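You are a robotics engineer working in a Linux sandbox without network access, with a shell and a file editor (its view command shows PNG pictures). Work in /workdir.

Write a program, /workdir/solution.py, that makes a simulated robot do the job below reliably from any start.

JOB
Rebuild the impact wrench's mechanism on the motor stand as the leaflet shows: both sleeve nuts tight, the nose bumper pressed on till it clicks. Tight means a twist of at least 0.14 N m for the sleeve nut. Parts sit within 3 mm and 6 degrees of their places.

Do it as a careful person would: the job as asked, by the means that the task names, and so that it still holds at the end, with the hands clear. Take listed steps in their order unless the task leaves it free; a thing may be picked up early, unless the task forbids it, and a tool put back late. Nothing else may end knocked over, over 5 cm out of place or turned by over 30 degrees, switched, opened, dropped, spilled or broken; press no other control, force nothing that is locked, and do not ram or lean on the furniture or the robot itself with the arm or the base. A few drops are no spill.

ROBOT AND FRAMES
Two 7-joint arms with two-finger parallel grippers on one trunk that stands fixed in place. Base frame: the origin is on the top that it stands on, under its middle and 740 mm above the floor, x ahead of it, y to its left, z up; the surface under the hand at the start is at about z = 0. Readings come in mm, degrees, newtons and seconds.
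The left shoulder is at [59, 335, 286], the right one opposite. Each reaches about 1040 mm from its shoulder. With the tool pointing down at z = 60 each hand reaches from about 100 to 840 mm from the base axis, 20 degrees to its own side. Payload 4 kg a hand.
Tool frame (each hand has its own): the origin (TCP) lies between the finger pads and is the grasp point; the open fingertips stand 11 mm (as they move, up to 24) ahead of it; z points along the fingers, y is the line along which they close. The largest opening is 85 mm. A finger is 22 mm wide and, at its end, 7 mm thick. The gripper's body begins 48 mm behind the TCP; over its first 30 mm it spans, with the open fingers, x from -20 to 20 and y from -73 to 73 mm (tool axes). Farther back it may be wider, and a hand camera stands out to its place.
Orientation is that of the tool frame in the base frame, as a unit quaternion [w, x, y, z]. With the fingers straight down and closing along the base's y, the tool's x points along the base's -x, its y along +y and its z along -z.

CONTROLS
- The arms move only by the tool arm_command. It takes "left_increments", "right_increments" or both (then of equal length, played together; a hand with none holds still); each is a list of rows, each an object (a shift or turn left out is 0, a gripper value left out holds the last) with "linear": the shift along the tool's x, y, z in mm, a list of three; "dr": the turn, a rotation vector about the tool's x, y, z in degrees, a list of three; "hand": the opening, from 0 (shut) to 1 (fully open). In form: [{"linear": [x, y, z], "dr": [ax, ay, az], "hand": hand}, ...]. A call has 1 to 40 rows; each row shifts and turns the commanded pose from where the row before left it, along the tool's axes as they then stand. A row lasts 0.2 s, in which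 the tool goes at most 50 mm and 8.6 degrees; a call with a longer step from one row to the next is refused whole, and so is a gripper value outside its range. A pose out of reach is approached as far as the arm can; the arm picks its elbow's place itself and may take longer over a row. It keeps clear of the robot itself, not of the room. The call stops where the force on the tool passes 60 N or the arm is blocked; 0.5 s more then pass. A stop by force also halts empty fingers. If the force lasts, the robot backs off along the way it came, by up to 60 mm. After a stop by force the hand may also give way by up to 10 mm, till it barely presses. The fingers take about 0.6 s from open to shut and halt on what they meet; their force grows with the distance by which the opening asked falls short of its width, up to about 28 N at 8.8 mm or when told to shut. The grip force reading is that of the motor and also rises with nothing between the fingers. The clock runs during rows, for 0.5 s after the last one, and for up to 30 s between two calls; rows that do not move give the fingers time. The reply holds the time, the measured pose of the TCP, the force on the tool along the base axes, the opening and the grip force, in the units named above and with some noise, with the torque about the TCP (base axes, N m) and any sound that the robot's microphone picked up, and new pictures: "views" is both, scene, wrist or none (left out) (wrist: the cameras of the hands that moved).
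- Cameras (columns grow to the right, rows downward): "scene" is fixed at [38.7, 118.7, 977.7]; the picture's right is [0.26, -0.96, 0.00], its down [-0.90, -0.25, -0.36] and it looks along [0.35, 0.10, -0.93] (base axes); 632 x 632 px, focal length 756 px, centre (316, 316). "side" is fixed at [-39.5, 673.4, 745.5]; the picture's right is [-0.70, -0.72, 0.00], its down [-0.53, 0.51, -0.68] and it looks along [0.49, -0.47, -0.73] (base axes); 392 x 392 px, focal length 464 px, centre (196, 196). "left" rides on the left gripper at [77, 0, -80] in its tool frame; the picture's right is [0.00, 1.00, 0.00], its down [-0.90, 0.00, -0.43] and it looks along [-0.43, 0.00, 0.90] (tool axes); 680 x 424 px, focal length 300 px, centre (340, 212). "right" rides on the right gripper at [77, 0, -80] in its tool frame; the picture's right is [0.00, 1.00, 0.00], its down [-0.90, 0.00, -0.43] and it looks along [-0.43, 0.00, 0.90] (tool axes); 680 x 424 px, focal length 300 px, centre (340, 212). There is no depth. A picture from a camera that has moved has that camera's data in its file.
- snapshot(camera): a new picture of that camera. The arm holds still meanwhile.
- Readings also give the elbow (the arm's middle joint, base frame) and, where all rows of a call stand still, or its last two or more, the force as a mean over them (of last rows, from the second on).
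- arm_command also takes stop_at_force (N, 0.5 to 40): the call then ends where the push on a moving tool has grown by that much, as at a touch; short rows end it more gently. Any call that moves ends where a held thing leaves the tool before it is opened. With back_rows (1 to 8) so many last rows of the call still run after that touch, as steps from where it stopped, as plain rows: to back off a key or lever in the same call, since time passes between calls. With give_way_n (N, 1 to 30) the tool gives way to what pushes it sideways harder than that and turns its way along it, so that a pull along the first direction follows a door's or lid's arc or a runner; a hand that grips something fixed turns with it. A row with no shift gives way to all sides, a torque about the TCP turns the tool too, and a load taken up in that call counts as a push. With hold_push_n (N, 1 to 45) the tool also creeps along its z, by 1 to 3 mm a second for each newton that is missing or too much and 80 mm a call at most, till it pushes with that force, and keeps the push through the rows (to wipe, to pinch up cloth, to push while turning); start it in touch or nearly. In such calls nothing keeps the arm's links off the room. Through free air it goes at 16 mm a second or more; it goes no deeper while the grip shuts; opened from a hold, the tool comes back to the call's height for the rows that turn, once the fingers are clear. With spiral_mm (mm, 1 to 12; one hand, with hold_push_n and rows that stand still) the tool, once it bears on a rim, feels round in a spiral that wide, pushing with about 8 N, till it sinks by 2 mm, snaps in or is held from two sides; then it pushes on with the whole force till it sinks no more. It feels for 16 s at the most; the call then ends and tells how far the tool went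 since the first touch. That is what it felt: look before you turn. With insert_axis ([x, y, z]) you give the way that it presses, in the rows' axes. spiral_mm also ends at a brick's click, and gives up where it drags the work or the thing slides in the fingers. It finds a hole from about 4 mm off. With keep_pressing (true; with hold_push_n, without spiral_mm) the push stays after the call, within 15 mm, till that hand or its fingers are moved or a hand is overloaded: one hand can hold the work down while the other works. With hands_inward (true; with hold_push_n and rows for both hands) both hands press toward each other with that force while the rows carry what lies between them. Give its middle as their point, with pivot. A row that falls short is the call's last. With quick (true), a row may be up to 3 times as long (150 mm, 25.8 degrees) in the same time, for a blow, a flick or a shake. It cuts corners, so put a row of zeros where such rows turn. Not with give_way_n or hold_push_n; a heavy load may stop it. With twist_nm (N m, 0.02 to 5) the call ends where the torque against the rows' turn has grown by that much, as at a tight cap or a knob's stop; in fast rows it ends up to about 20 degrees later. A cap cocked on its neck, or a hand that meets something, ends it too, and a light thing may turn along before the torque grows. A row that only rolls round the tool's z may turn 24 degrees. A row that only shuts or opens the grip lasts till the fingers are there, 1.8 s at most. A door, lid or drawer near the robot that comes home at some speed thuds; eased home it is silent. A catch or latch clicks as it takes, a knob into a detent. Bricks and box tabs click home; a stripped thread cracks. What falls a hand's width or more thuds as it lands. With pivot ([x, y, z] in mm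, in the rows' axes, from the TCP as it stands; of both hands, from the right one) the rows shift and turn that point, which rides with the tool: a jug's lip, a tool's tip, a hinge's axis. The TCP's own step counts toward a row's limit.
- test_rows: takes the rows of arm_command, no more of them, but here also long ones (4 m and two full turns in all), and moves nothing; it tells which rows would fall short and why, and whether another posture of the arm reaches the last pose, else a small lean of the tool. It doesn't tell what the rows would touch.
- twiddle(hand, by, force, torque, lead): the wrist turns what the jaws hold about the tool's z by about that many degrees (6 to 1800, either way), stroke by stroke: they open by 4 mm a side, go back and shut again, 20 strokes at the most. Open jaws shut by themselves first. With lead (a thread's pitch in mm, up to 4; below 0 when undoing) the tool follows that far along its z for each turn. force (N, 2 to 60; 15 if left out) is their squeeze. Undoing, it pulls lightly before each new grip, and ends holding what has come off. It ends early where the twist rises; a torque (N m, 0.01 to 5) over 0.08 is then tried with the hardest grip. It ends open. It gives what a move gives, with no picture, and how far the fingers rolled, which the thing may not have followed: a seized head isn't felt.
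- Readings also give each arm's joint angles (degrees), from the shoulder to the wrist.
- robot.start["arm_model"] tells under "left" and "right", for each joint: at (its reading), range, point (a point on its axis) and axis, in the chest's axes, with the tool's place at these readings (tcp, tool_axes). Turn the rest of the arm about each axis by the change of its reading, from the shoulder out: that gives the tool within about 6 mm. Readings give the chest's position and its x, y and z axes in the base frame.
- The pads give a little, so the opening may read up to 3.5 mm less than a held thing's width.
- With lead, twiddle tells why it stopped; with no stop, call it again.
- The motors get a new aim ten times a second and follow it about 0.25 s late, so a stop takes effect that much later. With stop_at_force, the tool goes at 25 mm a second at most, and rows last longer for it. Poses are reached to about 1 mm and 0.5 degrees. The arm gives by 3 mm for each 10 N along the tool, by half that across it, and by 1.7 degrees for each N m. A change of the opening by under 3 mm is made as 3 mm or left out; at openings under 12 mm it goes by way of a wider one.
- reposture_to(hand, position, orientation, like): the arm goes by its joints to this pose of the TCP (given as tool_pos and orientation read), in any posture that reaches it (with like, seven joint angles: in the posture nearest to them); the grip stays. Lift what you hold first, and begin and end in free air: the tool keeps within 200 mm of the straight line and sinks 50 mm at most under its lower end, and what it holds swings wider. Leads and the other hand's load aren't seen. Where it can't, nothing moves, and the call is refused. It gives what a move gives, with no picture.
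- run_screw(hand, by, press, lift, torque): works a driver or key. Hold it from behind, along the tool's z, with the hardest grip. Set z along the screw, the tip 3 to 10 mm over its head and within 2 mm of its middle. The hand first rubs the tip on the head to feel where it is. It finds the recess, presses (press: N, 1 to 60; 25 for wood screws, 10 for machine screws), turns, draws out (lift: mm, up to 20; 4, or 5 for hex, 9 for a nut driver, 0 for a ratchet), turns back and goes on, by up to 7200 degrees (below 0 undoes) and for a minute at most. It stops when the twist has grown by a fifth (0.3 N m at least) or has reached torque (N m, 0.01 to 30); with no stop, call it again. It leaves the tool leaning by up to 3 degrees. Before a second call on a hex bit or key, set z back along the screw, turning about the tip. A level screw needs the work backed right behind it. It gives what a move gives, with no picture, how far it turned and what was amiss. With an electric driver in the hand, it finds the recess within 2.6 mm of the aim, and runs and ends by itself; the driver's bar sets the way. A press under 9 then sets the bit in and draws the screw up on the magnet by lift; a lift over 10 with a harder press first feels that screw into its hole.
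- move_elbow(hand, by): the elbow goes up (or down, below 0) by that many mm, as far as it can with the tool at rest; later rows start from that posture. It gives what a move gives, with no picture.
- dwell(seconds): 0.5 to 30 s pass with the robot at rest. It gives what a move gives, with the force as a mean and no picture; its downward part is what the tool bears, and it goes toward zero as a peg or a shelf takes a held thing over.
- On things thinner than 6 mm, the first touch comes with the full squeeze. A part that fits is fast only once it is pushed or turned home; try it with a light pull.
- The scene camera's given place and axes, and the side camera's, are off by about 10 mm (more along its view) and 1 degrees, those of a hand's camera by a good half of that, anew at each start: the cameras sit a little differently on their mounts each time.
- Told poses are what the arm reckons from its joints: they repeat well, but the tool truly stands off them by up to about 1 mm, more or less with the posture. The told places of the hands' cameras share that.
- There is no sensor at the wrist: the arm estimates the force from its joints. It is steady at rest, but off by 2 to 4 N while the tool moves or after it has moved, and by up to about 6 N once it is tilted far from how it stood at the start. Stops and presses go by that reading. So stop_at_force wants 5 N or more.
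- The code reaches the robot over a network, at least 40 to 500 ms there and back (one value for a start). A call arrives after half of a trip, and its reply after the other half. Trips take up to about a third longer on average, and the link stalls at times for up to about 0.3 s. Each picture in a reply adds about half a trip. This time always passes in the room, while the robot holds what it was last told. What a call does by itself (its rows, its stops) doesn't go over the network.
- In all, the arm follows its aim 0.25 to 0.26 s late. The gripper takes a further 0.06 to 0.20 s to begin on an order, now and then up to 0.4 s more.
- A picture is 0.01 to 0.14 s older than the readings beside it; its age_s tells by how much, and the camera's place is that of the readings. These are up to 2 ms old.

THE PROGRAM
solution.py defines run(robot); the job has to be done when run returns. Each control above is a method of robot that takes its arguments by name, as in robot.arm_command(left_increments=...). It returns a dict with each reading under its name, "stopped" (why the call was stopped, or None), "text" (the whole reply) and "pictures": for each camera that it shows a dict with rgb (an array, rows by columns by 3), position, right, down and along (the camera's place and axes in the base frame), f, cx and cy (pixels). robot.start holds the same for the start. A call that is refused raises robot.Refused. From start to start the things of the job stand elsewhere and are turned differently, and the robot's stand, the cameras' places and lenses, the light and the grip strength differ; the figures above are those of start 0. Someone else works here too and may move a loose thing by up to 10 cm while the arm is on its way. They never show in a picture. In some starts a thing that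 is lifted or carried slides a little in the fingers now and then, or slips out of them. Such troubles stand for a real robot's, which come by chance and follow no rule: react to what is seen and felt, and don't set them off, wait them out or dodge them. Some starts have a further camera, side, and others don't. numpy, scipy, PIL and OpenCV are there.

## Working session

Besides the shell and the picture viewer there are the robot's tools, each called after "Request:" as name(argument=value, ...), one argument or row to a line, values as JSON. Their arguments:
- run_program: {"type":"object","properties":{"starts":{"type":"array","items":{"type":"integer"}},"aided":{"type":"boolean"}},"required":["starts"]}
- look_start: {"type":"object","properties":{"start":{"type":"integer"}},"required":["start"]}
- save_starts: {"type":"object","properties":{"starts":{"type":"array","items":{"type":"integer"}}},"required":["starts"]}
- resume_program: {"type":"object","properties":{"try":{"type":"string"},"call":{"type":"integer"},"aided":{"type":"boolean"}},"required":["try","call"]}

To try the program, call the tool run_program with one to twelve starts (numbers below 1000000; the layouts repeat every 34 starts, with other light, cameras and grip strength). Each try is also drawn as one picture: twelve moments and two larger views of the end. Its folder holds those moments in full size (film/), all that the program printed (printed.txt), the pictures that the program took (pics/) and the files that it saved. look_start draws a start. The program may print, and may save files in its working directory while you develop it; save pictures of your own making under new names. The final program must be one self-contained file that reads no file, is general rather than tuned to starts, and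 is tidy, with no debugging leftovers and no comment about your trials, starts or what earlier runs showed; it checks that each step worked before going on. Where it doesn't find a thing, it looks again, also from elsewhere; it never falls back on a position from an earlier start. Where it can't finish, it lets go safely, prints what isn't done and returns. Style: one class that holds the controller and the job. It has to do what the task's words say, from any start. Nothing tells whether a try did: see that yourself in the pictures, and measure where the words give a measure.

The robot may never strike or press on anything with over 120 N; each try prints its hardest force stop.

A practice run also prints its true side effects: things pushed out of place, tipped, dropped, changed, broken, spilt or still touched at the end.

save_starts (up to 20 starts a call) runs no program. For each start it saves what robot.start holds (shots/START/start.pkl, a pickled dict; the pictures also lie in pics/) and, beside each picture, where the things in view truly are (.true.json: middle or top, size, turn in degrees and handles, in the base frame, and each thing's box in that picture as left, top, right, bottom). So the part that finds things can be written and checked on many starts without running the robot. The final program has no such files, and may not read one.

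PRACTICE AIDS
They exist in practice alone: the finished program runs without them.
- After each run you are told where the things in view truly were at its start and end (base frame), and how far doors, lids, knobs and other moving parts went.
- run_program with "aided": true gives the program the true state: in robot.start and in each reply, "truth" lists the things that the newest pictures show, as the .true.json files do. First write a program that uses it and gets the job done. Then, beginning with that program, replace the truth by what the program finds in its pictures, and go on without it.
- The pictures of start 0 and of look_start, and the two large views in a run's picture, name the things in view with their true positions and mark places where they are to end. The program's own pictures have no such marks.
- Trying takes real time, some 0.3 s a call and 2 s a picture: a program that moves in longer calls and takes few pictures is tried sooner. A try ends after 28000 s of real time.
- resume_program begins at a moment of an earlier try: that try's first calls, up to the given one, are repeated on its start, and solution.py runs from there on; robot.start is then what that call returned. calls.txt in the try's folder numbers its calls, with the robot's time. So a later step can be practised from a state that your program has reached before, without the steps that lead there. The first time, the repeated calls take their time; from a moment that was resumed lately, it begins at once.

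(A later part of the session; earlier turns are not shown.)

```bash
cd /workdir; cat src/1_head.py src/2_arm.py
```

```text
"""Rebuilds an impact wrench's mechanism on its motor stand, as the leaflet shows.

The hand cameras are calibrated on a survey of the bench, and every thing is found by laying a model of its edges
on their pictures. Lengths are in mm, angles in degrees, and a pose is a 4 x 4 matrix.
"""
import heapq
import itertools
from collections import defaultdict, namedtuple
from contextlib import suppress
from functools import lru_cache
from types import SimpleNamespace

import cv2
import numpy as np
from numpy.linalg import inv as inverse, norm
from scipy.linalg import block_diag
from scipy.sparse import coo_matrix
from scipy.sparse.csgraph import connected_components
from scipy.spatial import KDTree
from scipy.spatial.transform import Rotation

# ---------------------------------------------------------------- geometry

X, Y, Z = np.eye(3)


def unit(vectors):
    return vectors / np.maximum(norm(vectors, axis=-1, keepdims=True), 1e-9)


def turn(axis, degrees):
    return Rotation.from_rotvec(np.radians(degrees)[..., None] * axis).as_matrix()


def frame(place=(0, 0, 0), axes=np.eye(3)):
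    pose = np.zeros(np.broadcast_shapes(np.shape(place)[:-1], np.shape(axes)[:-2]) + (4, 4))
    pose[..., :3, :3], pose[..., :3, 3], pose[..., 3, 3] = axes, place, 1
    return pose


def apply(pose, points):
    """The points (3 or n x 3) as the pose, or each of several poses, places them."""
    turned = points @ np.swapaxes(pose[..., :3, :3], -1, -2)
    return turned + (pose[..., :3, 3] if np.ndim(points) == 1 else pose[..., None, :3, 3])


def raised(pose, height):
    return frame(Z * height) @ pose


def backed(pose, way):
    return pose @ frame(-Z * way)


def nudged(pose, step, centre):
    """The pose shifted by step[:3] and turned about the centre by step[3:]; or one such pose for each step."""
    spin = Rotation.from_rotvec(step[..., 3:], degrees=True).as_matrix()
    return frame(centre + step[..., :3] + spin @ (pose[:3, 3] - centre), spin @ pose[:3, :3])


def difference(pose, other):
    """The shift and the turn that lead from the other pose to this one."""
    return np.r_[pose[:3, 3] - other[:3, 3], Rotation.from_matrix(pose[:3, :3] @ other[:3, :3].T).as_rotvec(degrees=True)]


def pointing_down(yaw, pitch=0.0):
    """Tool axes with the camera facing along `yaw` and the fingers swung that way by `pitch`."""
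    return turn(Z, yaw) @ turn(Y, 180.0 - pitch)


def tilt_of(pose):
    return np.degrees(np.arccos(np.clip(pose[..., 2, 2], -1, 1)))


def combinations(*values):
    return np.stack(np.meshgrid(*values, indexing='ij'), -1).reshape(-1, len(values)).astype(float)


# ---------------------------------------------------------------- shapes

# A prism with rounded corners. taper: how far its sides stand out at the top; flare: how they spread along its length.
Block = namedtuple('Block', 'length width corner low high x y taper solid flare', defaults=(0, 0, 0, True, 0))


def drum(diameter, low, high, x=0, y=0, taper=0):
    return Block(diameter, diameter, diameter / 2, low, high, x, y, taper)


def bore(*measures):
    return drum(*measures)._replace(solid=False)


def distance(blocks, points):
    """Signed distance of the points from the body that the blocks make up."""
    x, y, z = np.moveaxis(points, -1, 0)
    result = np.full(x.shape, 1e3, points.dtype)
    for b in blocks:
        u, v = abs(x - b.x) - (b.length / 2 - b.corner), abs(y - b.y) - (b.width / 2 - b.corner)
        if b.flare:
            v = v - b.flare * np.clip(x - b.x, -b.length / 2, b.length / 2)
        side = np.sqrt(np.maximum(u, 0) ** 2 + np.maximum(v, 0) ** 2) + np.minimum(np.maximum(u, v), 0) - b.corner
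        if b.taper:
            side = side - b.taper * (z - b.low) / (b.high - b.low)
        own = np.maximum(side, np.maximum(b.low - z, z - b.high))
        result = np.minimum(result, own) if b.solid else np.maximum(result, -own)
    return result


def corners(block, grow=0.0):
    size = np.array([block.length, block.width, block.high - block.low]) + 2 * grow
    return combinations(*[(-0.5, 0.5)] * 3) * size + [block.x, block.y, (block.low + block.high) / 2]


def outline(block, grow, pitch):
    """Evenly spread points round a block, with the outline's direction at each."""
    angles = np.radians(np.arange(0, 361, 3.0)) + 1e-3
    normals = np.c_[np.cos(angles), np.sin(angles)]
    inner = np.array([block.length, block.width]) / 2 - block.corner
    points = np.sign(normals) * inner + normals * (block.corner + grow)
    points[:, 1] += np.sign(points[:, 1]) * block.flare * points[:, 0]
    run = np.r_[0, np.cumsum(norm(np.diff(points, axis=0), axis=1))]
    count = max(8, int(run[-1] / pitch))
    at = (np.arange(count) + 0.5) * run[-1] / count
    here, ahead = (np.c_[np.interp(s, run, points[:, 0]), np.interp(s, run, points[:, 1])] for s in (at, at + 0.01))
    return zip(here + [block.x, block.y], unit(ahead - here))


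def make_shape(blocks, pitch=2.0):
    """A body with samples of its edges. A sample with a radius stands for the outline of a round wall."""
    rows = []
    for b in blocks:
        for z, grow in ((b.low, 0), (b.high, b.taper)):
            rows += [(*point, z, *tangent, 0, 0) for point, tangent in outline(b, grow, pitch)]
        for z in np.arange(b.low + pitch / 2, b.high, pitch):
            if b.corner == 0:
                rows += [(b.x + along, b.y + side * (b.width / 2 + b.flare * along), z, *Z, 0)
                         for along in (-b.length / 2, b.length / 2) for side in (-1, 1)]
            elif b.solid and b.length == 2 * b.corner and not b.taper:
                rows += [(b.x, b.y, z, *Z, side * b.corner) for side in (-1, 1)]
    rows = np.array(rows, np.float32)
    rows = rows[np.sort(np.unique(np.round(rows[:, [0, 1, 2, 6]], 1), axis=0, return_index=True)[1])]
    points, tangents, radii = rows[:, :3], rows[:, 3:6], rows[:, 6]
    across = np.where(tangents[:, 2:] == 0, Z, X)
    angles = np.radians(np.arange(7.5, 360, 15))[:, None, None]
    probes = points + 0.2 * (np.cos(angles) * across + np.sin(angles) * np.cross(across, tangents))
    filled = (distance(blocks, probes) < 0).sum(0)
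    keep = (radii != 0) | ((filled % 24 > 0) & (abs(filled - 12) > 1))
    low, high = points.min(0), points.max(0)
    middle = np.round(low + high) / 2
    filling = np.random.default_rng(0).uniform(low, high, (3000, 3))
    depths = distance(blocks, filling)
    return SimpleNamespace(blocks=blocks, points=points[keep], tangents=tangents[keep], radii=radii[keep], pitch=pitch,
                           middle=middle, reach=float(norm(points - middle, axis=1).max()), rims=points[radii == 0],
                           core=filling[depths < -0.9][:60], balance=filling[depths < 0, 2].mean(), aspects=None)


# period: the turn after which the thing looks the same (0 if round); hue: how much warmer than the board its colour is;
# width, tip: its width where the fingers take it from above, and their tips' height on it;
# lying: the tilts and rolls at which it rests when it has fallen over.
Kind = namedtuple('Kind', 'name shape period hue width tip lying', defaults=(0, 0, ()))
PINS = [(0, 14.5), (-12.56, -7.25), (12.56, -7.25)]
STUDS = [(-46, 0), (46, 0)]
GREY, BRASS, BLUE, BROWN = (-0.43, -0.05), (0.15, 2), (-2, -0.8), (-0.15, 0.2)
STAND_FOOT, STAND_PLATE = Block(144, 110, 10, 0, 14), Block(114, 66, 23.3, 63, 70)
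STAND = Kind('motor stand', make_shape(
    [STAND_FOOT, drum(60, 14, 63), STAND_PLATE, drum(5, 70, 80)]
    + [drum(5, 70, 86.6, *at) for at in PINS] + [drum(6, 70, 87, *at) for at in STUDS], 3), 360, GREY)
PIN_HEADS = make_shape([drum(5, 70, 86.6, *at) for at in PINS], 1.5)
SUN = Kind('sun gear', make_shape([drum(11, 0, 12), bore(6.4, 0, 12)], 1), 0, BRASS, 11.6, 4, [(90, 0)])
PLANET = Kind('planet gear', make_shape([drum(14.9, 0, 12), bore(6.4, 0, 12)], 1.2), 0, GREY, 15.7, 3.5, [(90, 0)])
RING = Kind('ring gear', make_shape([drum(54.5, 0, 12), bore(47.6, 0, 12)]), 0, GREY, 54.5, 3.5)
SHAFT = Kind('cam shaft', make_shape(
    [drum(42, 0, 6), drum(13.8, 6, 54.4), drum(6.6, 54.4, 61.5)] + [bore(7.6, 0, 6, *at) for at in PINS]),
    120, GREY, 13.6, 34, [(107, 0)])
SEAT = Kind('spring seat', make_shape([drum(37, 0, 3.6), drum(19.8, 3.6, 13), bore(15, 0, 13)]),
            0, BRASS, 20, 5.5, [(132, 0), (180, 0)])
SPRING = Kind('hammer spring', make_shape([drum(31.1, 0.7, 21.3), bore(23.4, 0.7, 21.3)]), 0, BLUE, 31.3, 9, [(90, 0)])
HAMMER = Kind('impact hammer', make_shape(
    [drum(46, 0, 22), bore(15.6, 0, 22)] + [Block(7.9, 14.4, 0, 22, 29.4, 18.3 * side, flare=0.41 * side) for side in (-1, 1)]),
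    180, GREY, 46, 8, [(90, 0), (90, 60), (90, 120), (180, 0)])
ANVIL = Kind('anvil', make_shape(
    [drum(22, 0, 7.8), Block(9.4, 46, 0, 0, 7.8), drum(18, 7.8, 33), Block(12.4, 12.4, 0, 33, 49), bore(7.6, 0, 8)]),
    180, GREY, 18, 17, [(94, 0)])
BUSHING = Kind('bronze bushing', make_shape([drum(26, 0, 11), bore(19.8, 0, 11)]), 0, BRASS, 26, 3.5, [(90, 0)])
CASE = Kind('hammer case', make_shape(
    [drum(61, 0, 80), Block(112, 19, 9.5, 0, 5), drum(61, 80, 84, taper=-6.8), drum(33.2, 84, 96), bore(57, 0, 78),
     bore(19, 78, 96)] + [bore(9, 0, 5, *at) for at in STUDS], 3), 180, GREY, 33, 86, [(90, 66), (90, 90), (90, 114)])
NUT = Kind('sleeve nut', make_shape([drum(11.8, 0, 72), drum(20.7, 72, 86)]), 0, BRASS, 20.8, 79.5, [(86.5, 0)])
BUMPER = Kind('nose bumper', make_shape([drum(42, 0.3, 12.6), bore(35, 0.3, 12.6)]), 0, BROWN, 42, 5)
REVERSIBLE = (SUN, PLANET, RING, SPRING, BUSHING, BUMPER)
BOARD_TOP = 12.0
BOARD_SLAB = Block(280, 720, 0, 0, BOARD_TOP)
BOARD = make_shape([BOARD_SLAB], 12)
BOARD_FACE = combinations(range(-130, 131, 10), range(-350, 351, 10), [BOARD_TOP])
LEAFLET = make_shape([Block(300, 418, 0, -4, 0, 150)], 8)
# The heap of cloth without its loose rim, which a hand may brush.
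CLOTH = make_shape([drum(140, 0, 50, 12, 2), drum(120, 0, 115, -12, -2), drum(120, 115, 140, -12, -2, -20)], 30)
# The walls stand this far ahead of the board's middle and to its right.
FAR_WALL, SIDE_WALL = 385, 620
WALLS = make_shape([Block(100, 1400, 0, 0, 800, FAR_WALL + 50), Block(1000, 100, 0, 0, 800, 0, -SIDE_WALL - 50)], 100)
TRUNK = make_shape([Block(130, 120, 30, 0, 330)]
                   + [drum(*column, 60, y) for column in ((96, 0, 200), (130, 200, 360)) for y in (-332, 332)], 30)

# The leaflet's steps. place: where the part ends on the stand; gates: the heights at which it goes over something;
# proud: how far above its place it is brought, to be screwed or pressed down from there.
Step = namedtuple('Step', 'kind place gates proud', defaults=(0,))
STEPS = [Step(SUN, (0, 0, 70), (88, 81)), *[Step(PLANET, (*at, 70), (88,)) for at in PINS],
         Step(RING, (0, 0, 70), (88, 82)), Step(SHAFT, (0, 0, 82), (88,)), Step(SEAT, (0, 0, 88), (144, 137)),
         Step(SPRING, (0, 0, 91.6), (144, 101)), Step(HAMMER, (0, 0, 113.6), (144, 137)),
         Step(ANVIL, (0, 0, 136.5), (144,)), Step(BUSHING, (0, 0, 144.3), (186, 170)),
         Step(CASE, (0, 0, 70), (186, 143, 108, 91)), *[Step(NUT, (*at, 76), (88,), 6) for at in STUDS],
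         Step(BUMPER, (0, 0, 154), (186, 166), 6)]
NUT_LEAD, NUT_TWIST, BUMPER_SQUASHED = 1.0, 0.25, 31

# ---------------------------------------------------------------- arm and gripper

SIDE = {'left': 1, 'right': -1}
OPEN, STANDOFF, PARKED = 85.0, 60.0, 910.0
CAMERA = frame([77, 0, -80], turn(Y, -25.48) @ turn(Z, 90))
# Tool poses for the survey by the left hand, mirrored for the right one: x, y, z, yaw, pitch.
SURVEY = [(470, 300, 270, 25, -5), (450, 180, 260, 10, -8), (430, 40, 250, -20, -15), (330, -20, 250, 80, -25),
          (250, 60, 240, 150, -20), (250, 110, 240, 200, -12), (300, 240, 250, 175, 0), (300, 310, 250, 140, 5),
          (340, 335, 250, 100, 15), (400, 335, 250, 60, 2), (380, 130, 250, 100, -20), (330, 290, 240, 85, -12)]


def fingertip(width):
    """How far the fingertips stand ahead of the TCP at this opening."""
    return np.sqrt(57.15 ** 2 - (width / 2 - 5.3) ** 2) - 32.4


@lru_cache(None)
def gripper(width):
    """The hand at this opening (whole mm) in the tool frame: its shape, and points on its surface."""
    half, tip = width / 2, float(fingertip(width))
    fingers = [Block(length, thick, 0, tip - high, tip - low, 0, side * (half + inner + thick / 2))
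               for length, inner, thick, low, high in ((22, 0, 7, 0, 37.5), (18, 7, 6.5, 7, 37), (38, 0, 31, 37, 58))
               for side in (-1, 1)]
    body = [Block(40, min(148, width + 100), 0, -78, min(-48, tip - 58)),
            Block(40, min(148, 129 + 0.3 * width), 0, -78, -52),
            drum(90, -365, -72), Block(36, 46, 0, -115, -72, -48), Block(55, 28, 0, -110, -70, 72),
            Block(60, 96, 0, -175, -130, 60)]
    points = []
    for block, pitch in zip(fingers + body, [3, 3, 4, 4, 8, 8] + [14] * 6):
        rim = np.array([point for point, _ in outline(block, 0, pitch)])
        rim = rim if block.corner else np.r_[rim, corners(block)[::2, :2]]
        levels = np.linspace(block.low, block.high, 2 + int((block.high - block.low) / (4 * pitch)))
        points += [np.c_[rim, np.full(len(rim), z)] for z in levels]
    return make_shape(fingers, 20), np.vstack(points).astype(np.float32)


def reserve(points):
    """The room kept round points of the hand: the farther back from the fingertips, the more."""
    return np.clip(0.08 * (10 - points[:, 2]), 0, 12)


def grip_poses(rows, width):
    """Tool poses in a thing's frame. A row gives the yaw and pitch, how far the fingers stand aside from a point on
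    the thing's axis, that point's height, and how far the fingertips reach past it."""
    yaw, pitch, aside, height, inset = rows.T
    return frame(height[:, None] * Z, pointing_down(yaw, pitch)) @ frame(-np.c_[aside, 0 * aside, fingertip(width) - inset])


def centred(shape, hold):
    """A round thing's pose in the tool frame, once the fingers have closed on its wall or on its two faces."""
    axis = hold[:3, 2]
    axes = Rotation.align_vectors([axis * (Y if abs(axis[1]) > 0.7 else X + Z)], [axis])[0].as_matrix() @ hold[:3, :3]
    return frame(apply(hold, shape.middle) * (X + Z) - axes @ shape.middle, axes)


def leanings(thing):
    """The angles at which the thing may be let go: those from which it falls upright, and as a last resort on its side."""
    shape = thing.kind.shape
    tipping = np.degrees(np.arctan2(shape.blocks[0].corner, shape.balance))
    sideways = [tilt for tilt, _ in thing.kind.lying[:1] if tilt_of(thing.pose) > 60]
    return np.array([0] + [lean for lean in (8, 15, 22, 30, 38, 50, 62, 70) if lean < tipping - 8] + sideways)


def leant(shape, grip, lean):
    """The thing's pose just over the floor, leaning so as to spare the hand some of its tilt."""
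    return resting(shape, turn(unit(np.cross(grip[:3, 2], -Z)), lean), np.zeros((1, 2)), 1.2)[0]


def headroom(shape, grip, width, leans):
    """The hand's clearance over the floor as it puts the thing down at each lean."""
    points = gripper(round(width + 8))[1]
    heights = apply(np.array([leant(shape, grip, lean) @ grip for lean in leans]), points)[..., 2]
    return (2 * heights - reserve(points)).min(1)


def ways_to_take(thing):
    """For each round stretch of the thing, and for a small fallen one's faces: the width, the rows, their grips and merits."""
    shape = thing.kind.shape
    for block in shape.blocks:
        length = block.high - block.low
        if block.solid and 10 < block.length == 2 * block.corner and not block.taper:
            heights = np.linspace(block.low, block.high, 5)[1:4] if length > 10 else [block.low + length / 2]
            rows = combinations([0], range(-140, 141, 10), [0, -6, 6], heights, [1, 3, 6])
            yield block.length, rows, grip_poses(rows, block.length), 0.05 * min(length, 30) - 0.04 * abs(rows[:, 3] - shape.balance)
    if thing.kind in (SUN, PLANET, BUSHING) and tilt_of(thing.pose) > 60:
        length, rows = shape.blocks[0].high, combinations([0, 180], [0], [0, -8, 8], [0], [1, 3, 6])
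        yield length, rows, frame(shape.middle, turn(X, 90)) @ grip_poses(rows, length), 0


def slanting_grips(thing, pose):
    """For each way to take the thing in this pose: its width, and the grips all round that can put it down, with their merits."""
    leans = leanings(thing)
    yaws = frame(axes=turn(Z, np.arange(0, 360, 15) + np.degrees(np.arctan2(pose[2, 1], pose[2, 0]))))
    for width, rows, grips, merits in ways_to_take(thing):
        clear = np.array([headroom(thing.kind.shape, grip, width, leans) > 4 for grip in grips])
        lean, (_, pitch, aside, _, inset) = leans[clear.argmax(1)], abs(rows.T)
        merits = merits - 0.15 * aside - 6 * (inset < 3) - 0.1 * lean - 20 * (lean > 80) - 0.03 * abs(pitch - lean)
        grips = (yaws[:, None] @ grips[clear.any(1)]).reshape(-1, 4, 4)
        merits, tools = np.tile(merits[clear.any(1)], len(yaws)), pose @ grips
        keep = (tilt_of(tools) > 105) & (abs(tools[:, 2, 1]) < 0.6)
        if keep.any():
            yield width, grips[keep], (merits + 0.03 * tilt_of(tools) - 3 * abs(tools[:, 2, 1]))[keep]


def read_arm(model, chest):
    """The arm's measures, from its model turned back to zero angles."""
    points = np.array(model['point'] + [model['tcp']], float) + chest
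    axes = np.array(model['axis'] + model['tool_axes'], float)
    for joint in range(7):
        undo = turn(unit(axes[joint]), -model['at'][joint])
        points[joint + 1:] = (points[joint + 1:] - points[joint]) @ undo.T + points[joint]
        axes[joint + 1:] = axes[joint + 1:] @ undo.T
    upper, fore, hand = np.diff(points[1::2, 2])
    return SimpleNamespace(shoulder=np.r_[points[0, :2], points[1, 2]], upper=upper, fore=fore, hand=hand, wall=-np.inf,
                           signs=np.round(axes[:7].sum(1)), tool=axes[7:], range=np.array(model['range']))


def posture(arm, poses):
    """For each tool pose, with the elbow up: the joint angles, the slack (the angle left to the nearest limit,
    singularity or wall), the elbow's distance from the wall, and two points of the forearm's lower half."""
    wrist = poses[:, :3, 3] - poses[:, :3, 2] * arm.hand - arm.shoulder
    span, upper, fore = norm(wrist, axis=1), arm.upper, arm.fore
    swing = np.arctan2(wrist[:, 1], wrist[:, 0])
    lean = np.arccos(wrist[:, 2] / span) - np.arccos(np.clip((upper ** 2 + span ** 2 - fore ** 2) / (2 * upper * span), -1, 1))
    bend = np.arccos(np.clip((span ** 2 - upper ** 2 - fore ** 2) / (2 * upper * fore), -1, 1))
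    rest = Rotation.from_euler('ZY', np.c_[swing, lean + bend]).inv() * Rotation.from_matrix(poses[:, :3, :3] @ arm.tool)
    angles = np.degrees(np.c_[swing, lean, 0 * swing, bend, rest.as_euler('ZYZ')])
    joints = angles * arm.signs
    elbow = upper * np.c_[np.sin(lean) * np.cos(swing), np.sin(lean) * np.sin(swing), np.cos(lean)]
    gap = arm.shoulder[1] + elbow[:, 1] - arm.wall
    forearm = arm.shoulder + np.stack([wrist + share * (elbow - wrist) for share in (0.25, 0.45)], 1)
    limits = np.c_[joints - arm.range[:, 0], arm.range[:, 1] - joints, 115 - abs(angles[:, 0]), angles[:, 1] + 30,
                   angles[:, 3] - 15, angles[:, 5] - 5, (gap - 85) / 2]
    return SimpleNamespace(joints=joints, slack=limits.min(1), gap=gap, forearm=forearm)


def sweep(start, goal, step, long_way=False):
    """Poses along the straight line to the goal; the tool rolls about its own axis the short or the long way."""
    downright = [Rotation.align_vectors([pose[:3, 2]], [-Z])[0] for pose in (start, goal)]
    first, last = (lean.inv().as_matrix() @ pose[:3, :3] for lean, pose in zip(downright, (start, goal)))
    roll = Rotation.from_matrix(last @ first.T).as_rotvec(degrees=True)[2]
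    roll -= 360 * np.sign(roll) * long_way
    leans = [lean.as_rotvec() for lean in downright]
    way = goal[:3, 3] - start[:3, 3]
    count = int(max(norm(way) / step, (abs(roll) + np.degrees(norm(leans[1] - leans[0]))) / 8)) + 1
    share = np.arange(1, count + 1) / count
    axes = Rotation.from_rotvec(leans[0] + share[:, None] * (leans[1] - leans[0])).as_matrix() @ turn(Z, share * roll)
    return frame(start[:3, 3] + share[:, None] * way, axes @ first)
```

```bash
cd /workdir; cat src/3_vision.py
```

```text
# ---------------------------------------------------------------- pictures

# A picture made ready for fitting. free: the pixels that count; open: those whose edges are yet to be explained.
View = namedtuple('View', 'image pose f centre hand free open field')


def lookup(image, pixels):
    """The image's values at these pixels; zero outside it."""
    flat = np.ascontiguousarray(pixels, np.float32).reshape(-1, 2)
    values = cv2.remap(image, np.resize(flat, (len(flat) // 1024 + 1, 1024, 2)), None, cv2.INTER_LINEAR)
    return values.reshape(-1, *image.shape[2:])[:len(flat)].reshape(pixels.shape[:-1] + image.shape[2:])


def project(view, points):
    local = (points - view.pose[:3, 3]) @ view.pose[:3, :3]
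    return local[..., :2] / np.maximum(local[..., 2:], 1.0) * view.f + view.centre


def rays(view, pixels):
    return unit(np.c_[(pixels - view.centre) / view.f, np.ones(len(pixels))] @ view.pose[:3, :3].T)


def edge_field(image):
    """Each pixel's edge direction as a doubled-angle vector, of length near 1 where the contrast is good."""
    smooth = np.log(cv2.GaussianBlur(image, (0, 0), 0.7) + 0.25)
    u, v = cv2.Sobel(smooth, -1, 1, 0) / 8, cv2.Sobel(smooth, -1, 0, 1) / 8
    uu, vv, uv = (u * u).mean(2), (v * v).mean(2), (u * v).mean(2)
    return cv2.GaussianBlur(np.dstack([vv - uu, -2 * uv]) / (uu + vv + 0.025 ** 2)[..., None], (0, 0), 1.0)


def make_view(image, pose, f, centre, hand, free):
    field = np.dstack([edge_field(image), free]) * free[..., None]
    return View(image, pose, f, centre, hand, free, free, field)


def coarse(view):
    """The view with its edges blurred, at half the size."""
    field = cv2.pyrDown(cv2.GaussianBlur(view.field, (0, 0), 2.3))
    return view._replace(f=view.f / 2, centre=view.centre / 2, free=view.free[::2, ::2].copy(), field=field)


def views_of(point, views, count=6):
    """The nearest views that show this point."""
    showing = [view for view in views if lookup(view.free, project(view, point)) > 0]
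    return sorted(showing, key=lambda view: norm(view.pose[:3, 3] - point))[:count]


def mosaic(views, places):
    """The colour that most views see at each of these points."""
    colours = np.array([np.where(lookup(view.free, project(view, places))[:, None] > 0.99,
                                 lookup(view.image, project(view, places)), 2) for view in views])
    return np.take_along_axis(np.sort(colours, 0), (colours < 2).sum(0)[None] // 2, 0)[0]


def redness(colours, against):
    return np.log((colours[:, 0] + 0.04) / (colours[:, against] + 0.04))


def warmth(colours):
    return np.median(redness(colours, 2))


# ---------------------------------------------------------------- camera calibration

def match_features(views):
    """Follows spots of texture through the views: the view, the spot and the pixel of each sighting."""
    sift = cv2.SIFT_create(1500, contrastThreshold=0.008, enable_precise_upscale=True)
    pixels, marks = [], []
    for view in views:
        keys, mark = sift.detectAndCompute(np.uint8(255 * view.image.mean(2)), np.uint8(view.free))
        pixels.append(np.array([key.pt for key in keys]).reshape(-1, 2))
        marks.append(np.sqrt(mark / mark.sum(1, keepdims=True)) if keys else None)
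    first = np.cumsum([0] + [len(found) for found in pixels])
    links = [np.zeros((2, 0), int)]
    for i, j in itertools.combinations(np.flatnonzero(np.diff(first) > 10), 2):
        alike = marks[i] @ marks[j].T
        a, b = np.arange(len(alike)), alike.argmax(1)
        best = alike[a, b]
        mutual = best >= alike.max(0)[b]
        alike[a, b] = 0
        square = unit(np.cross(rays(views[i], pixels[i]), rays(views[j], pixels[j][b])))
        miss = abs(square @ (views[i].pose[:3, 3] - views[j].pose[:3, 3]))
        good = mutual & (1 - best < 0.55 * (1 - alike.max(1))) & (miss < 30)
        if good.sum() >= 6:
            links.append(np.stack([first[i] + a[good], first[j] + b[good]]))
    links = np.hstack(links)
    spot = connected_components(coo_matrix((np.ones(links.shape[1]), tuple(links)), shape=(first[-1],) * 2))[1]
    which = np.repeat(np.arange(len(views)), np.diff(first))
    count, distinct = np.bincount(spot), np.bincount(np.unique(np.stack([spot, which]), axis=1)[0])
    keep = ((count >= 3) & (count == distinct))[spot]
    return which[keep], np.unique(spot[keep], return_inverse=True)[1], np.vstack(pixels)[keep]


def summed(index, values, count):
    total = np.zeros((count,) + values.shape[1:])
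    np.add.at(total, index, values)
    return total


def small_move(step):
    return frame(step[..., :3], Rotation.from_rotvec(step[..., 3:]).as_matrix())


def adjust_views(views):
    """Bundle adjustment. Gives the views with their poses corrected, and each hand's camera error and its arm's offset."""
    which, spot, pixels = match_features(views)
    if len(spot) < 200:
        raise RuntimeError('the pictures show too little to calibrate the cameras')
    n, m, f, centre = len(views), spot.max() + 1, views[0].f, views[0].centre
    told = np.array([view.pose for view in views])
    ways = unit(np.einsum('kij,kj->ki', told[which, :3, :3], np.c_[(pixels - centre) / f, np.ones(len(pixels))]))
    across = np.eye(3) - ways[:, :, None] * ways[:, None]
    spots = np.linalg.solve(summed(spot, across, m) + 1e-4 * np.eye(3), summed(spot, across @ told[which, :3, 3:], m))[..., 0]
    shared = np.vstack([np.kron([view.hand == hand for hand in SIDE],
                                np.c_[np.eye(6), np.r_[view.pose[:3, :3].T, np.zeros((3, 3))]]) for view in views])
    shared_doubt = np.tile([10.0] * 3 + [0.012] * 3 + [1.0] * 3, 2) ** 2
    prior = inverse(shared * shared_doubt @ shared.T + np.diag(np.tile([0.4] * 3 + [0.001] * 3, n) ** 2))
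    shifts = np.zeros((n, 6))
    for scale in np.maximum(12 * 0.7 ** np.arange(16), 0.8):
        poses = (told @ small_move(shifts))[which]
        local = np.einsum('kij,ki->kj', poses[:, :3, :3], spots[spot] - poses[:, :3, 3])
        depth = np.maximum(local[:, 2:], 50)
        error = pixels - centre - f * local[:, :2] / depth
        weight = 1 / (1 + (error ** 2).sum(1) / scale ** 2) ** 2
        slope = f / depth[:, None] * (np.eye(2, 3) - (local[:, :2] / depth)[:, :, None] * Z)
        by_spot = slope @ poses[:, :3, :3].transpose(0, 2, 1)
        by_view = np.concatenate([-slope, np.cross(slope, local[:, None])], 2)
        spot_t, view_t = (by.transpose(0, 2, 1) * weight[:, None, None] for by in (by_spot, by_view))
        doubt = inverse(summed(spot, spot_t @ by_spot, m) + 1e-4 * np.eye(3))
        pull = summed(spot, spot_t @ error[..., None], m).ravel()
        mixed, eased = np.zeros((2, n, 6, m, 3))
        mixed[which, :, spot], eased[which, :, spot] = view_t @ by_spot, view_t @ by_spot @ doubt[spot]
        mixed, eased = mixed.reshape(6 * n, -1), eased.reshape(6 * n, -1)
        step = np.linalg.solve(block_diag(*summed(which, view_t @ by_view, n)) + prior - eased @ mixed.T,
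                               summed(which, view_t @ error[..., None], n).ravel() - prior @ shifts.ravel() - eased @ pull)
        shifts += step.reshape(n, 6)
        spots += (doubt @ (pull - step @ mixed).reshape(m, 3, 1))[..., 0]
    sink = BOARD_TOP - np.median(spots[abs(spots[:, 2] - BOARD_TOP) < 4, 2])
    views = [view._replace(pose=raised(view.pose @ small_move(shift), sink)) for view, shift in zip(views, shifts)]
    errors = (shared_doubt * (shared.T @ prior @ shifts.ravel())).reshape(2, 9)
    log('calibration', len(spot), round(sink, 2), errors[0] * ([1] * 3 + [1e3] * 3 + [1] * 3), errors[1] * ([1] * 3 + [1e3] * 3 + [1] * 3))  #D
    return views, {hand: (small_move(error[:6]), frame(error[6:] + Z * sink)) for hand, error in zip(SIDE, errors)}


# ---------------------------------------------------------------- laying shapes on pictures

# The least merit of a fit that needs no closer look, that finds a thing, and that bears out a part's place on the stand.
PLAIN, SURE, SEEN = 0.95, 0.55, 0.22


def edge_points(shape, eye):
    """The shape's edge samples; those of round walls lie on the outline as seen from the eye, or from each eye."""
    way = eye[..., None, :2] - shape.points[:, :2]
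    span = np.maximum(norm(way, axis=-1), 1e-3)
    share = np.minimum(abs(shape.radii) / span, 1)
    towards, aside = abs(shape.radii) * share / span, shape.radii * np.sqrt(1 - share ** 2) / span
    x = shape.points[:, 0] + towards * way[..., 0] - aside * way[..., 1]
    y = shape.points[:, 1] + towards * way[..., 1] + aside * way[..., 0]
    return np.stack([x, y, np.broadcast_to(shape.points[:, 2], x.shape)], -1)


def hidden(shape, points, eye):
    """Whether the shape stands between each point and the eye."""
    way, points = np.float32(unit(eye - points)), np.float32(points)
    along = np.float32(np.maximum(((shape.middle - points) * way).sum(-1) - shape.reach, 0) + 0.5)
    blocked = np.zeros(points.shape[:-1], bool)
    for step in range(40):
        gap = distance(shape.blocks, points + way * along[..., None])
        blocked |= gap < -0.25
        along += np.maximum(gap, 0.5 + 0.1 * step)
    return blocked | (distance(shape.blocks, points) < -0.1)


def visible_edges(shape, pose, view, others):
    """The edge samples that this view shows past the other bodies: their points and their directions."""
    eye = view.pose[:3, 3]
    own_eye = apply(inverse(pose), eye)
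    local = edge_points(shape, own_eye)
    points = apply(pose, local)
    seen = (lookup(view.free, project(view, points)) > 0.99) & ~hidden(shape, local, own_eye)
    way = apply(pose, shape.middle) - eye
    for other, place in others:
        offset = apply(place, other.middle) - eye
        if norm(offset - np.clip(offset @ way / (way @ way), 0, 1) * way) < shape.reach + other.reach:
            back = inverse(place)
            seen[seen] = ~hidden(other, apply(back, points[seen]), apply(back, eye))
    return local[seen], shape.tangents[seen]


def without(view, bodies, covered=()):
    """The view with the edges of these bodies blanked, and all of what the covered ones hide."""
    keep = np.ones(view.free.shape, np.uint8)
    for shape, pose in bodies:
        local, tangents = visible_edges(shape, pose, view, ())
        ends = [project(view, apply(pose, local + way * shape.pitch * tangents)) for way in (-0.6, 0.6)]
        cv2.polylines(keep, list(np.int32(np.stack(ends, 1) + 0.5)), False, 0, 4)
    for shape, pose in covered:
        points = apply(pose, shape.rims)
        points = points[(points - view.pose[:3, 3]) @ view.pose[:3, 2] > 20]
        if len(points) > 2:
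            cv2.fillConvexPoly(keep, cv2.convexHull(np.int32(project(view, points))), 0)
    return view._replace(field=view.field * np.float32(np.dstack([keep, keep, 0.5 + 0.5 * keep])), open=view.open * keep)


def find_edges(view, pixels, normals, reach):
    """The offset to the likeliest edge of the picture along each normal, and that edge's contrast."""
    steps = np.arange(-np.ceil(2 * reach) - 1.5, np.ceil(2 * reach) + 1.6, 0.5)
    line = pixels[:, None] + normals[:, None] * steps[:, None]
    aside = normals[:, None, ::-1] * [1, -1]
    profile = sum(lookup(view.image, line + k * aside) for k in (-1, 0, 1)) / 3
    slope = np.sqrt(((profile[:, 2:] - profile[:, :-2]) ** 2).mean(-1))
    before, peak, after, steps = slope[:, :-2], slope[:, 1:-1], slope[:, 2:], steps[2:-2]
    merit = np.where((peak > before) & (peak >= after), peak / (peak + 0.06) * np.exp(-0.5 * (steps / reach) ** 2), 0)
    pick = np.arange(len(pixels)), merit.argmax(1)
    shift = 0.25 * (after - before)[pick] / np.maximum((2 * peak - before - after)[pick], 1e-6)
    offsets = steps[pick[1]] + np.clip(shift, -0.25, 0.25)
    return offsets, peak[pick] * (merit[pick] > 0) * lookup(view.open, pixels + normals * offsets[:, None])


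def fit(shape, pose, views, doubt, reaches=(3, 2, 1.5, 1, 1), others=()):
    """Moves the pose, within its doubt (3 shifts, 3 turns), till the shape's edges lie on those of the pictures.

    Gives the pose and the share of the edges that were met."""
    prior = np.diag(1 / np.square(np.array(doubt, float)))
    total = np.zeros(6)
    for count, reach in enumerate(reaches):
        if count % 3 == 0:
            edges = [(view, *visible_edges(shape, pose, view, others)) for view in views]
            edges = [entry for entry in edges if len(entry[1]) >= 5]
            if not edges:
                return pose, 0.0
        centre = apply(pose, shape.middle)
        found = []
        for view, local, tangents in edges:
            points = apply(pose, local)
            pixels = project(view, points)
            normals = unit(project(view, apply(pose, local + 0.1 * tangents)) - pixels)[:, ::-1] * [1, -1]
            slope = np.stack([((project(view, points + 0.1 * axis) - pixels) * normals).sum(1) * 10 for axis in (X, Y, Z)], 1)
            found.append(np.c_[slope, np.radians(np.cross(points - centre, slope)), *find_edges(view, pixels, normals, reach)])
        found = np.vstack(found)
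        slope, offset, contrast = found[:, :6], found[:, 6], found[:, 7]
        step = np.zeros(6)
        for _ in range(4):
            weight = contrast ** 2 / (contrast ** 2 + 0.04 ** 2) / (1 + ((offset - slope @ step) / (0.6 * reach)) ** 2) ** 2
            weighed = slope.T * weight * min(1, 50 * len(edges) / len(weight))
            step = np.linalg.solve(weighed @ slope + prior, weighed @ offset - prior @ total)
        pose, total = nudged(pose, step, centre), total + step
    return pose, float(weight.mean())


def aspects(shape):
    """For each direction of view, 64 edge samples that show, in an order that spreads any first few well."""
    if shape.aspects is None:
        rise, about = np.radians(combinations(range(6, 180, 12), range(-174, 180, 12))).T
        ways = np.c_[np.sin(rise) * np.cos(about), np.sin(rise) * np.sin(about), np.cos(rise)]
        eyes = shape.middle + max(300, 3 * shape.reach) * ways
        points = edge_points(shape, eyes)
        share = np.arange(64) * 0.618034 % 1
        picks = np.array([np.flatnonzero(seen)[(share * seen.sum()).astype(int)]
                          for seen in ~hidden(shape, points, eyes[:, None])])
        shape.aspects = np.float32(np.dstack([np.take_along_axis(points, picks[..., None], 1), shape.tangents[picks]]))
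    return shape.aspects


def likeness(shape, poses, views, samples=64, nearest=6):
    """How well the edges in the nearest views bear out each of many poses, from about 0 to 1."""
    middles = apply(poses, shape.middle)
    spans = np.array([norm(middles - view.pose[:3, 3], axis=1) for view in views])
    if shape.reach < 200:
        spans += 1e4 * np.array([lookup(view.free, project(view, middles)) < 1 for view in views])
    limit = np.minimum(np.sort(spans, 0)[min(nearest, len(views)) - 1], 650)
    total, count = np.zeros((2, len(poses)))
    for view, span in zip(views, spans):
        use = np.flatnonzero(span <= limit)
        local = np.float32(inverse(view.pose) @ poses[use])
        spin = local[:, :3, :3].transpose(0, 2, 1)
        eye = unit(-(spin @ local[:, :3, 3:])[..., 0] - shape.middle)
        rise = np.degrees(np.arccos(eye[:, 2] * 0.9999)) // 12
        about = (np.degrees(np.arctan2(eye[:, 1], eye[:, 0])) + 180) // 12 % 30
        edges = aspects(shape)[(rise * 30 + about).astype(int), :samples]
        points, tangents = edges[..., :3] @ spin + local[:, None, :3, 3], edges[..., 3:] @ spin
        slant = points[..., :2] / np.maximum(points[..., 2:], 1)
        u, v = np.moveaxis(tangents[..., :2] - slant * tangents[..., 2:], -1, 0)
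        field = lookup(view.field, slant * view.f + np.float32(view.centre))
        total[use] += ((field[..., 0] * (u * u - v * v) + field[..., 1] * 2 * u * v) / (u * u + v * v + 1e-3)).sum(1)
        count[use] += field[..., 2].sum(1)
    return total / (count + 0.25 * samples)


def distinctness(shape, pose, views):
    """What it counts for a find, or against it, how its colours differ from those round its outline."""
    contrasts = []
    for view in views_of(apply(pose, shape.middle), views):
        hull = cv2.convexHull(np.float32(project(view, apply(pose, shape.rims))))[:, 0]
        ring = np.linspace(hull, np.roll(hull, 1, 0), 4, endpoint=False).reshape(-1, 2)
        inner = lookup(view.image, project(view, apply(pose, shape.core)))
        outer = lookup(view.image, ring + 4 * unit(ring - hull.mean(0)))
        steps = np.log((inner[:, None] + 0.04) / (outer + 0.04))
        contrasts.append(np.median(np.quantile(np.hypot(steps.mean(2), 5 * steps.std(2)), 0.2, axis=1)))
    return 0.3 * (min(np.median(contrasts or 0), 0.8) - 0.3)


def likeliest(shape, groups, views):
    """Of the poses in all these groups, those that the views bear out best, the best first."""
    poses, scores, waiting = np.zeros((0, 4, 4)), np.zeros(0), []
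    for group in itertools.chain(groups, [None]):
        waiting += [] if group is None else [group]
        if waiting and (group is None or sum(map(len, waiting)) > 40000):
            fresh, waiting = np.vstack(waiting), []
            scores = np.r_[scores, likeness(shape, fresh, views, 12, 2)]
            best = np.argsort(-scores)[:20000]
            poses, scores = np.r_[poses, fresh][best], scores[best]
    for samples, nearest in ((24, 4), (64, 6)):
        poses = poses[np.argsort(-likeness(shape, poses, views, samples, nearest))[:2000]]
    return poses


def resting(shape, axes, places, floor):
    """Poses with these axes, the shape's middle over each place and its lowest point on the floor."""
    heights = np.broadcast_to(floor - (shape.rims @ axes[2]).min(), len(places))
    return frame(np.c_[places - (axes @ shape.middle)[:2], heights], axes)


def beyond(pose, slab, places):
    """How far each place lies beyond the slab's four edges: +x, +y, -x, -y."""
    local = (places - pose[:2, 3]) @ pose[:2, :2]
    return np.c_[local, -local] - np.tile([slab.length, slab.width], 2) / 2


def rest_poses(kind, places, slabs):
    """Groups of poses in which a thing can rest at these places: upright or fallen, flat or over a slab's edge.

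    The slabs, each with its pose, stand on one another."""
    shape = kind.shape
    pace = 5 if shape.reach > 50 else 8 if shape.reach > 40 else 12
    upright = [turn(Z, yaw) for yaw in np.arange(0, kind.period or 1, pace)]
    fallen = [turn(Z, yaw) @ turn(Y, tilt) @ turn(Z, roll) for tilt, roll in kind.lying
              for yaw in np.arange(0, (kind.period or 1) if tilt == 180 else 180 if kind in REVERSIBLE else 360, pace)]
    leaning = [(tilt, axes) for tilt in (16, 27, 38) for axes in upright if shape.reach < 40]
    leaning += [(tilt, axes) for tilt in (8, 16) for axes in fallen if 30 < shape.reach < 50]
    floor, flat = 0, places
    for pose, slab in slabs:
        edges = beyond(pose, slab, places)
        if slab.low == 0:
            for side, outward in enumerate((pose[:3, 0], pose[:3, 1], -pose[:3, 0], -pose[:3, 1])):
                out, along = edges[:, side], np.delete(edges, side, 1).max(1)
                near = places[(out > -3 - 0.2 * shape.reach) & (out < shape.reach) & (along < 5)]
                yield from (resting(shape, turn(np.cross(Z, outward), tilt) @ axes, near, floor) for tilt, axes in leaning)
            flat = flat[beyond(pose, slab, flat).max(1) > 0]
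        yield from (resting(shape, axes, flat, floor) for axes in upright + fallen)
        floor, flat = pose[2, 3] + slab.high, places[edges.max(1) <= 0]
    yield from (resting(shape, axes, flat, floor) for axes in upright + fallen)


def busy_places(views, low, high, reach, pitch=2.5):
    """Places on a grid; where the grid is large, only those with many edges within this reach."""
    xs, ys = (np.arange(a, b, pitch) for a, b in zip(low, high))
    places = combinations(xs, ys)
    points = np.c_[places, np.full(len(places), 10)]
    total = 0
    for view in views:
        field = lookup(view.field, project(view, points))
        total += np.c_[np.hypot(field[:, 0], field[:, 1]), field[:, 2]] * (norm(points - view.pose[:3, 3], axis=1) < 520)[:, None]
    size = 2 * int(reach / pitch) + 1
    density = cv2.blur((total[:, 0] / (total[:, 1] + 0.5)).reshape(len(xs), -1), (size, size)).ravel()
    return places[np.argsort(-density)[:max(5000, len(places) // 5)]]


def overlapping(one, other):
    """Whether two things would take up the same room; narrow bores count as filled."""
    for a, b in ((one, other), (other, one)):
        blocks = [block for block in a.kind.shape.blocks if block.solid or block.length > 30]
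        points = np.r_[b.kind.shape.rims, b.kind.shape.core]
        if (distance(blocks, apply(inverse(a.pose) @ b.pose, points)) < -1).mean() > 0.04:
            return True
    return False


def find_leaflet(board, views):
    """The pose of the leaflet, which leans behind the board."""
    poses = frame(board[:3, 3] + combinations(np.arange(150, 180, 2), np.arange(-130, 130, 2), [0]), turn(Y, -60))
    return poses[likeness(LEAFLET, poses, views, 64, 12).argmax()]


def find_cloth(board, views):
    """The heap of cloth, if there is one, as a list of its shape and pose; and the places that it covers, as a search tree."""
    wood = np.median(redness(mosaic(views, apply(board, BOARD_FACE)), 1))

    def teal(places):
        return places[redness(mosaic(views, places), 1) < wood - 0.25]

    heap = teal(board[:3, 3] + combinations(range(-300, 300, 10), range(-700, 700, 10), [80]))
    if len(heap) < 100:
        return [], KDTree(np.zeros((0, 2)))
    middle = np.median(heap, 0) * [1, 1, 0]
    log('cloth', middle - board[:3, 3])  #D
    return [(CLOTH, frame(middle))], KDTree(teal(middle + combinations(range(-150, 150, 3), range(-150, 150, 3), [10]))[:, :2])
```

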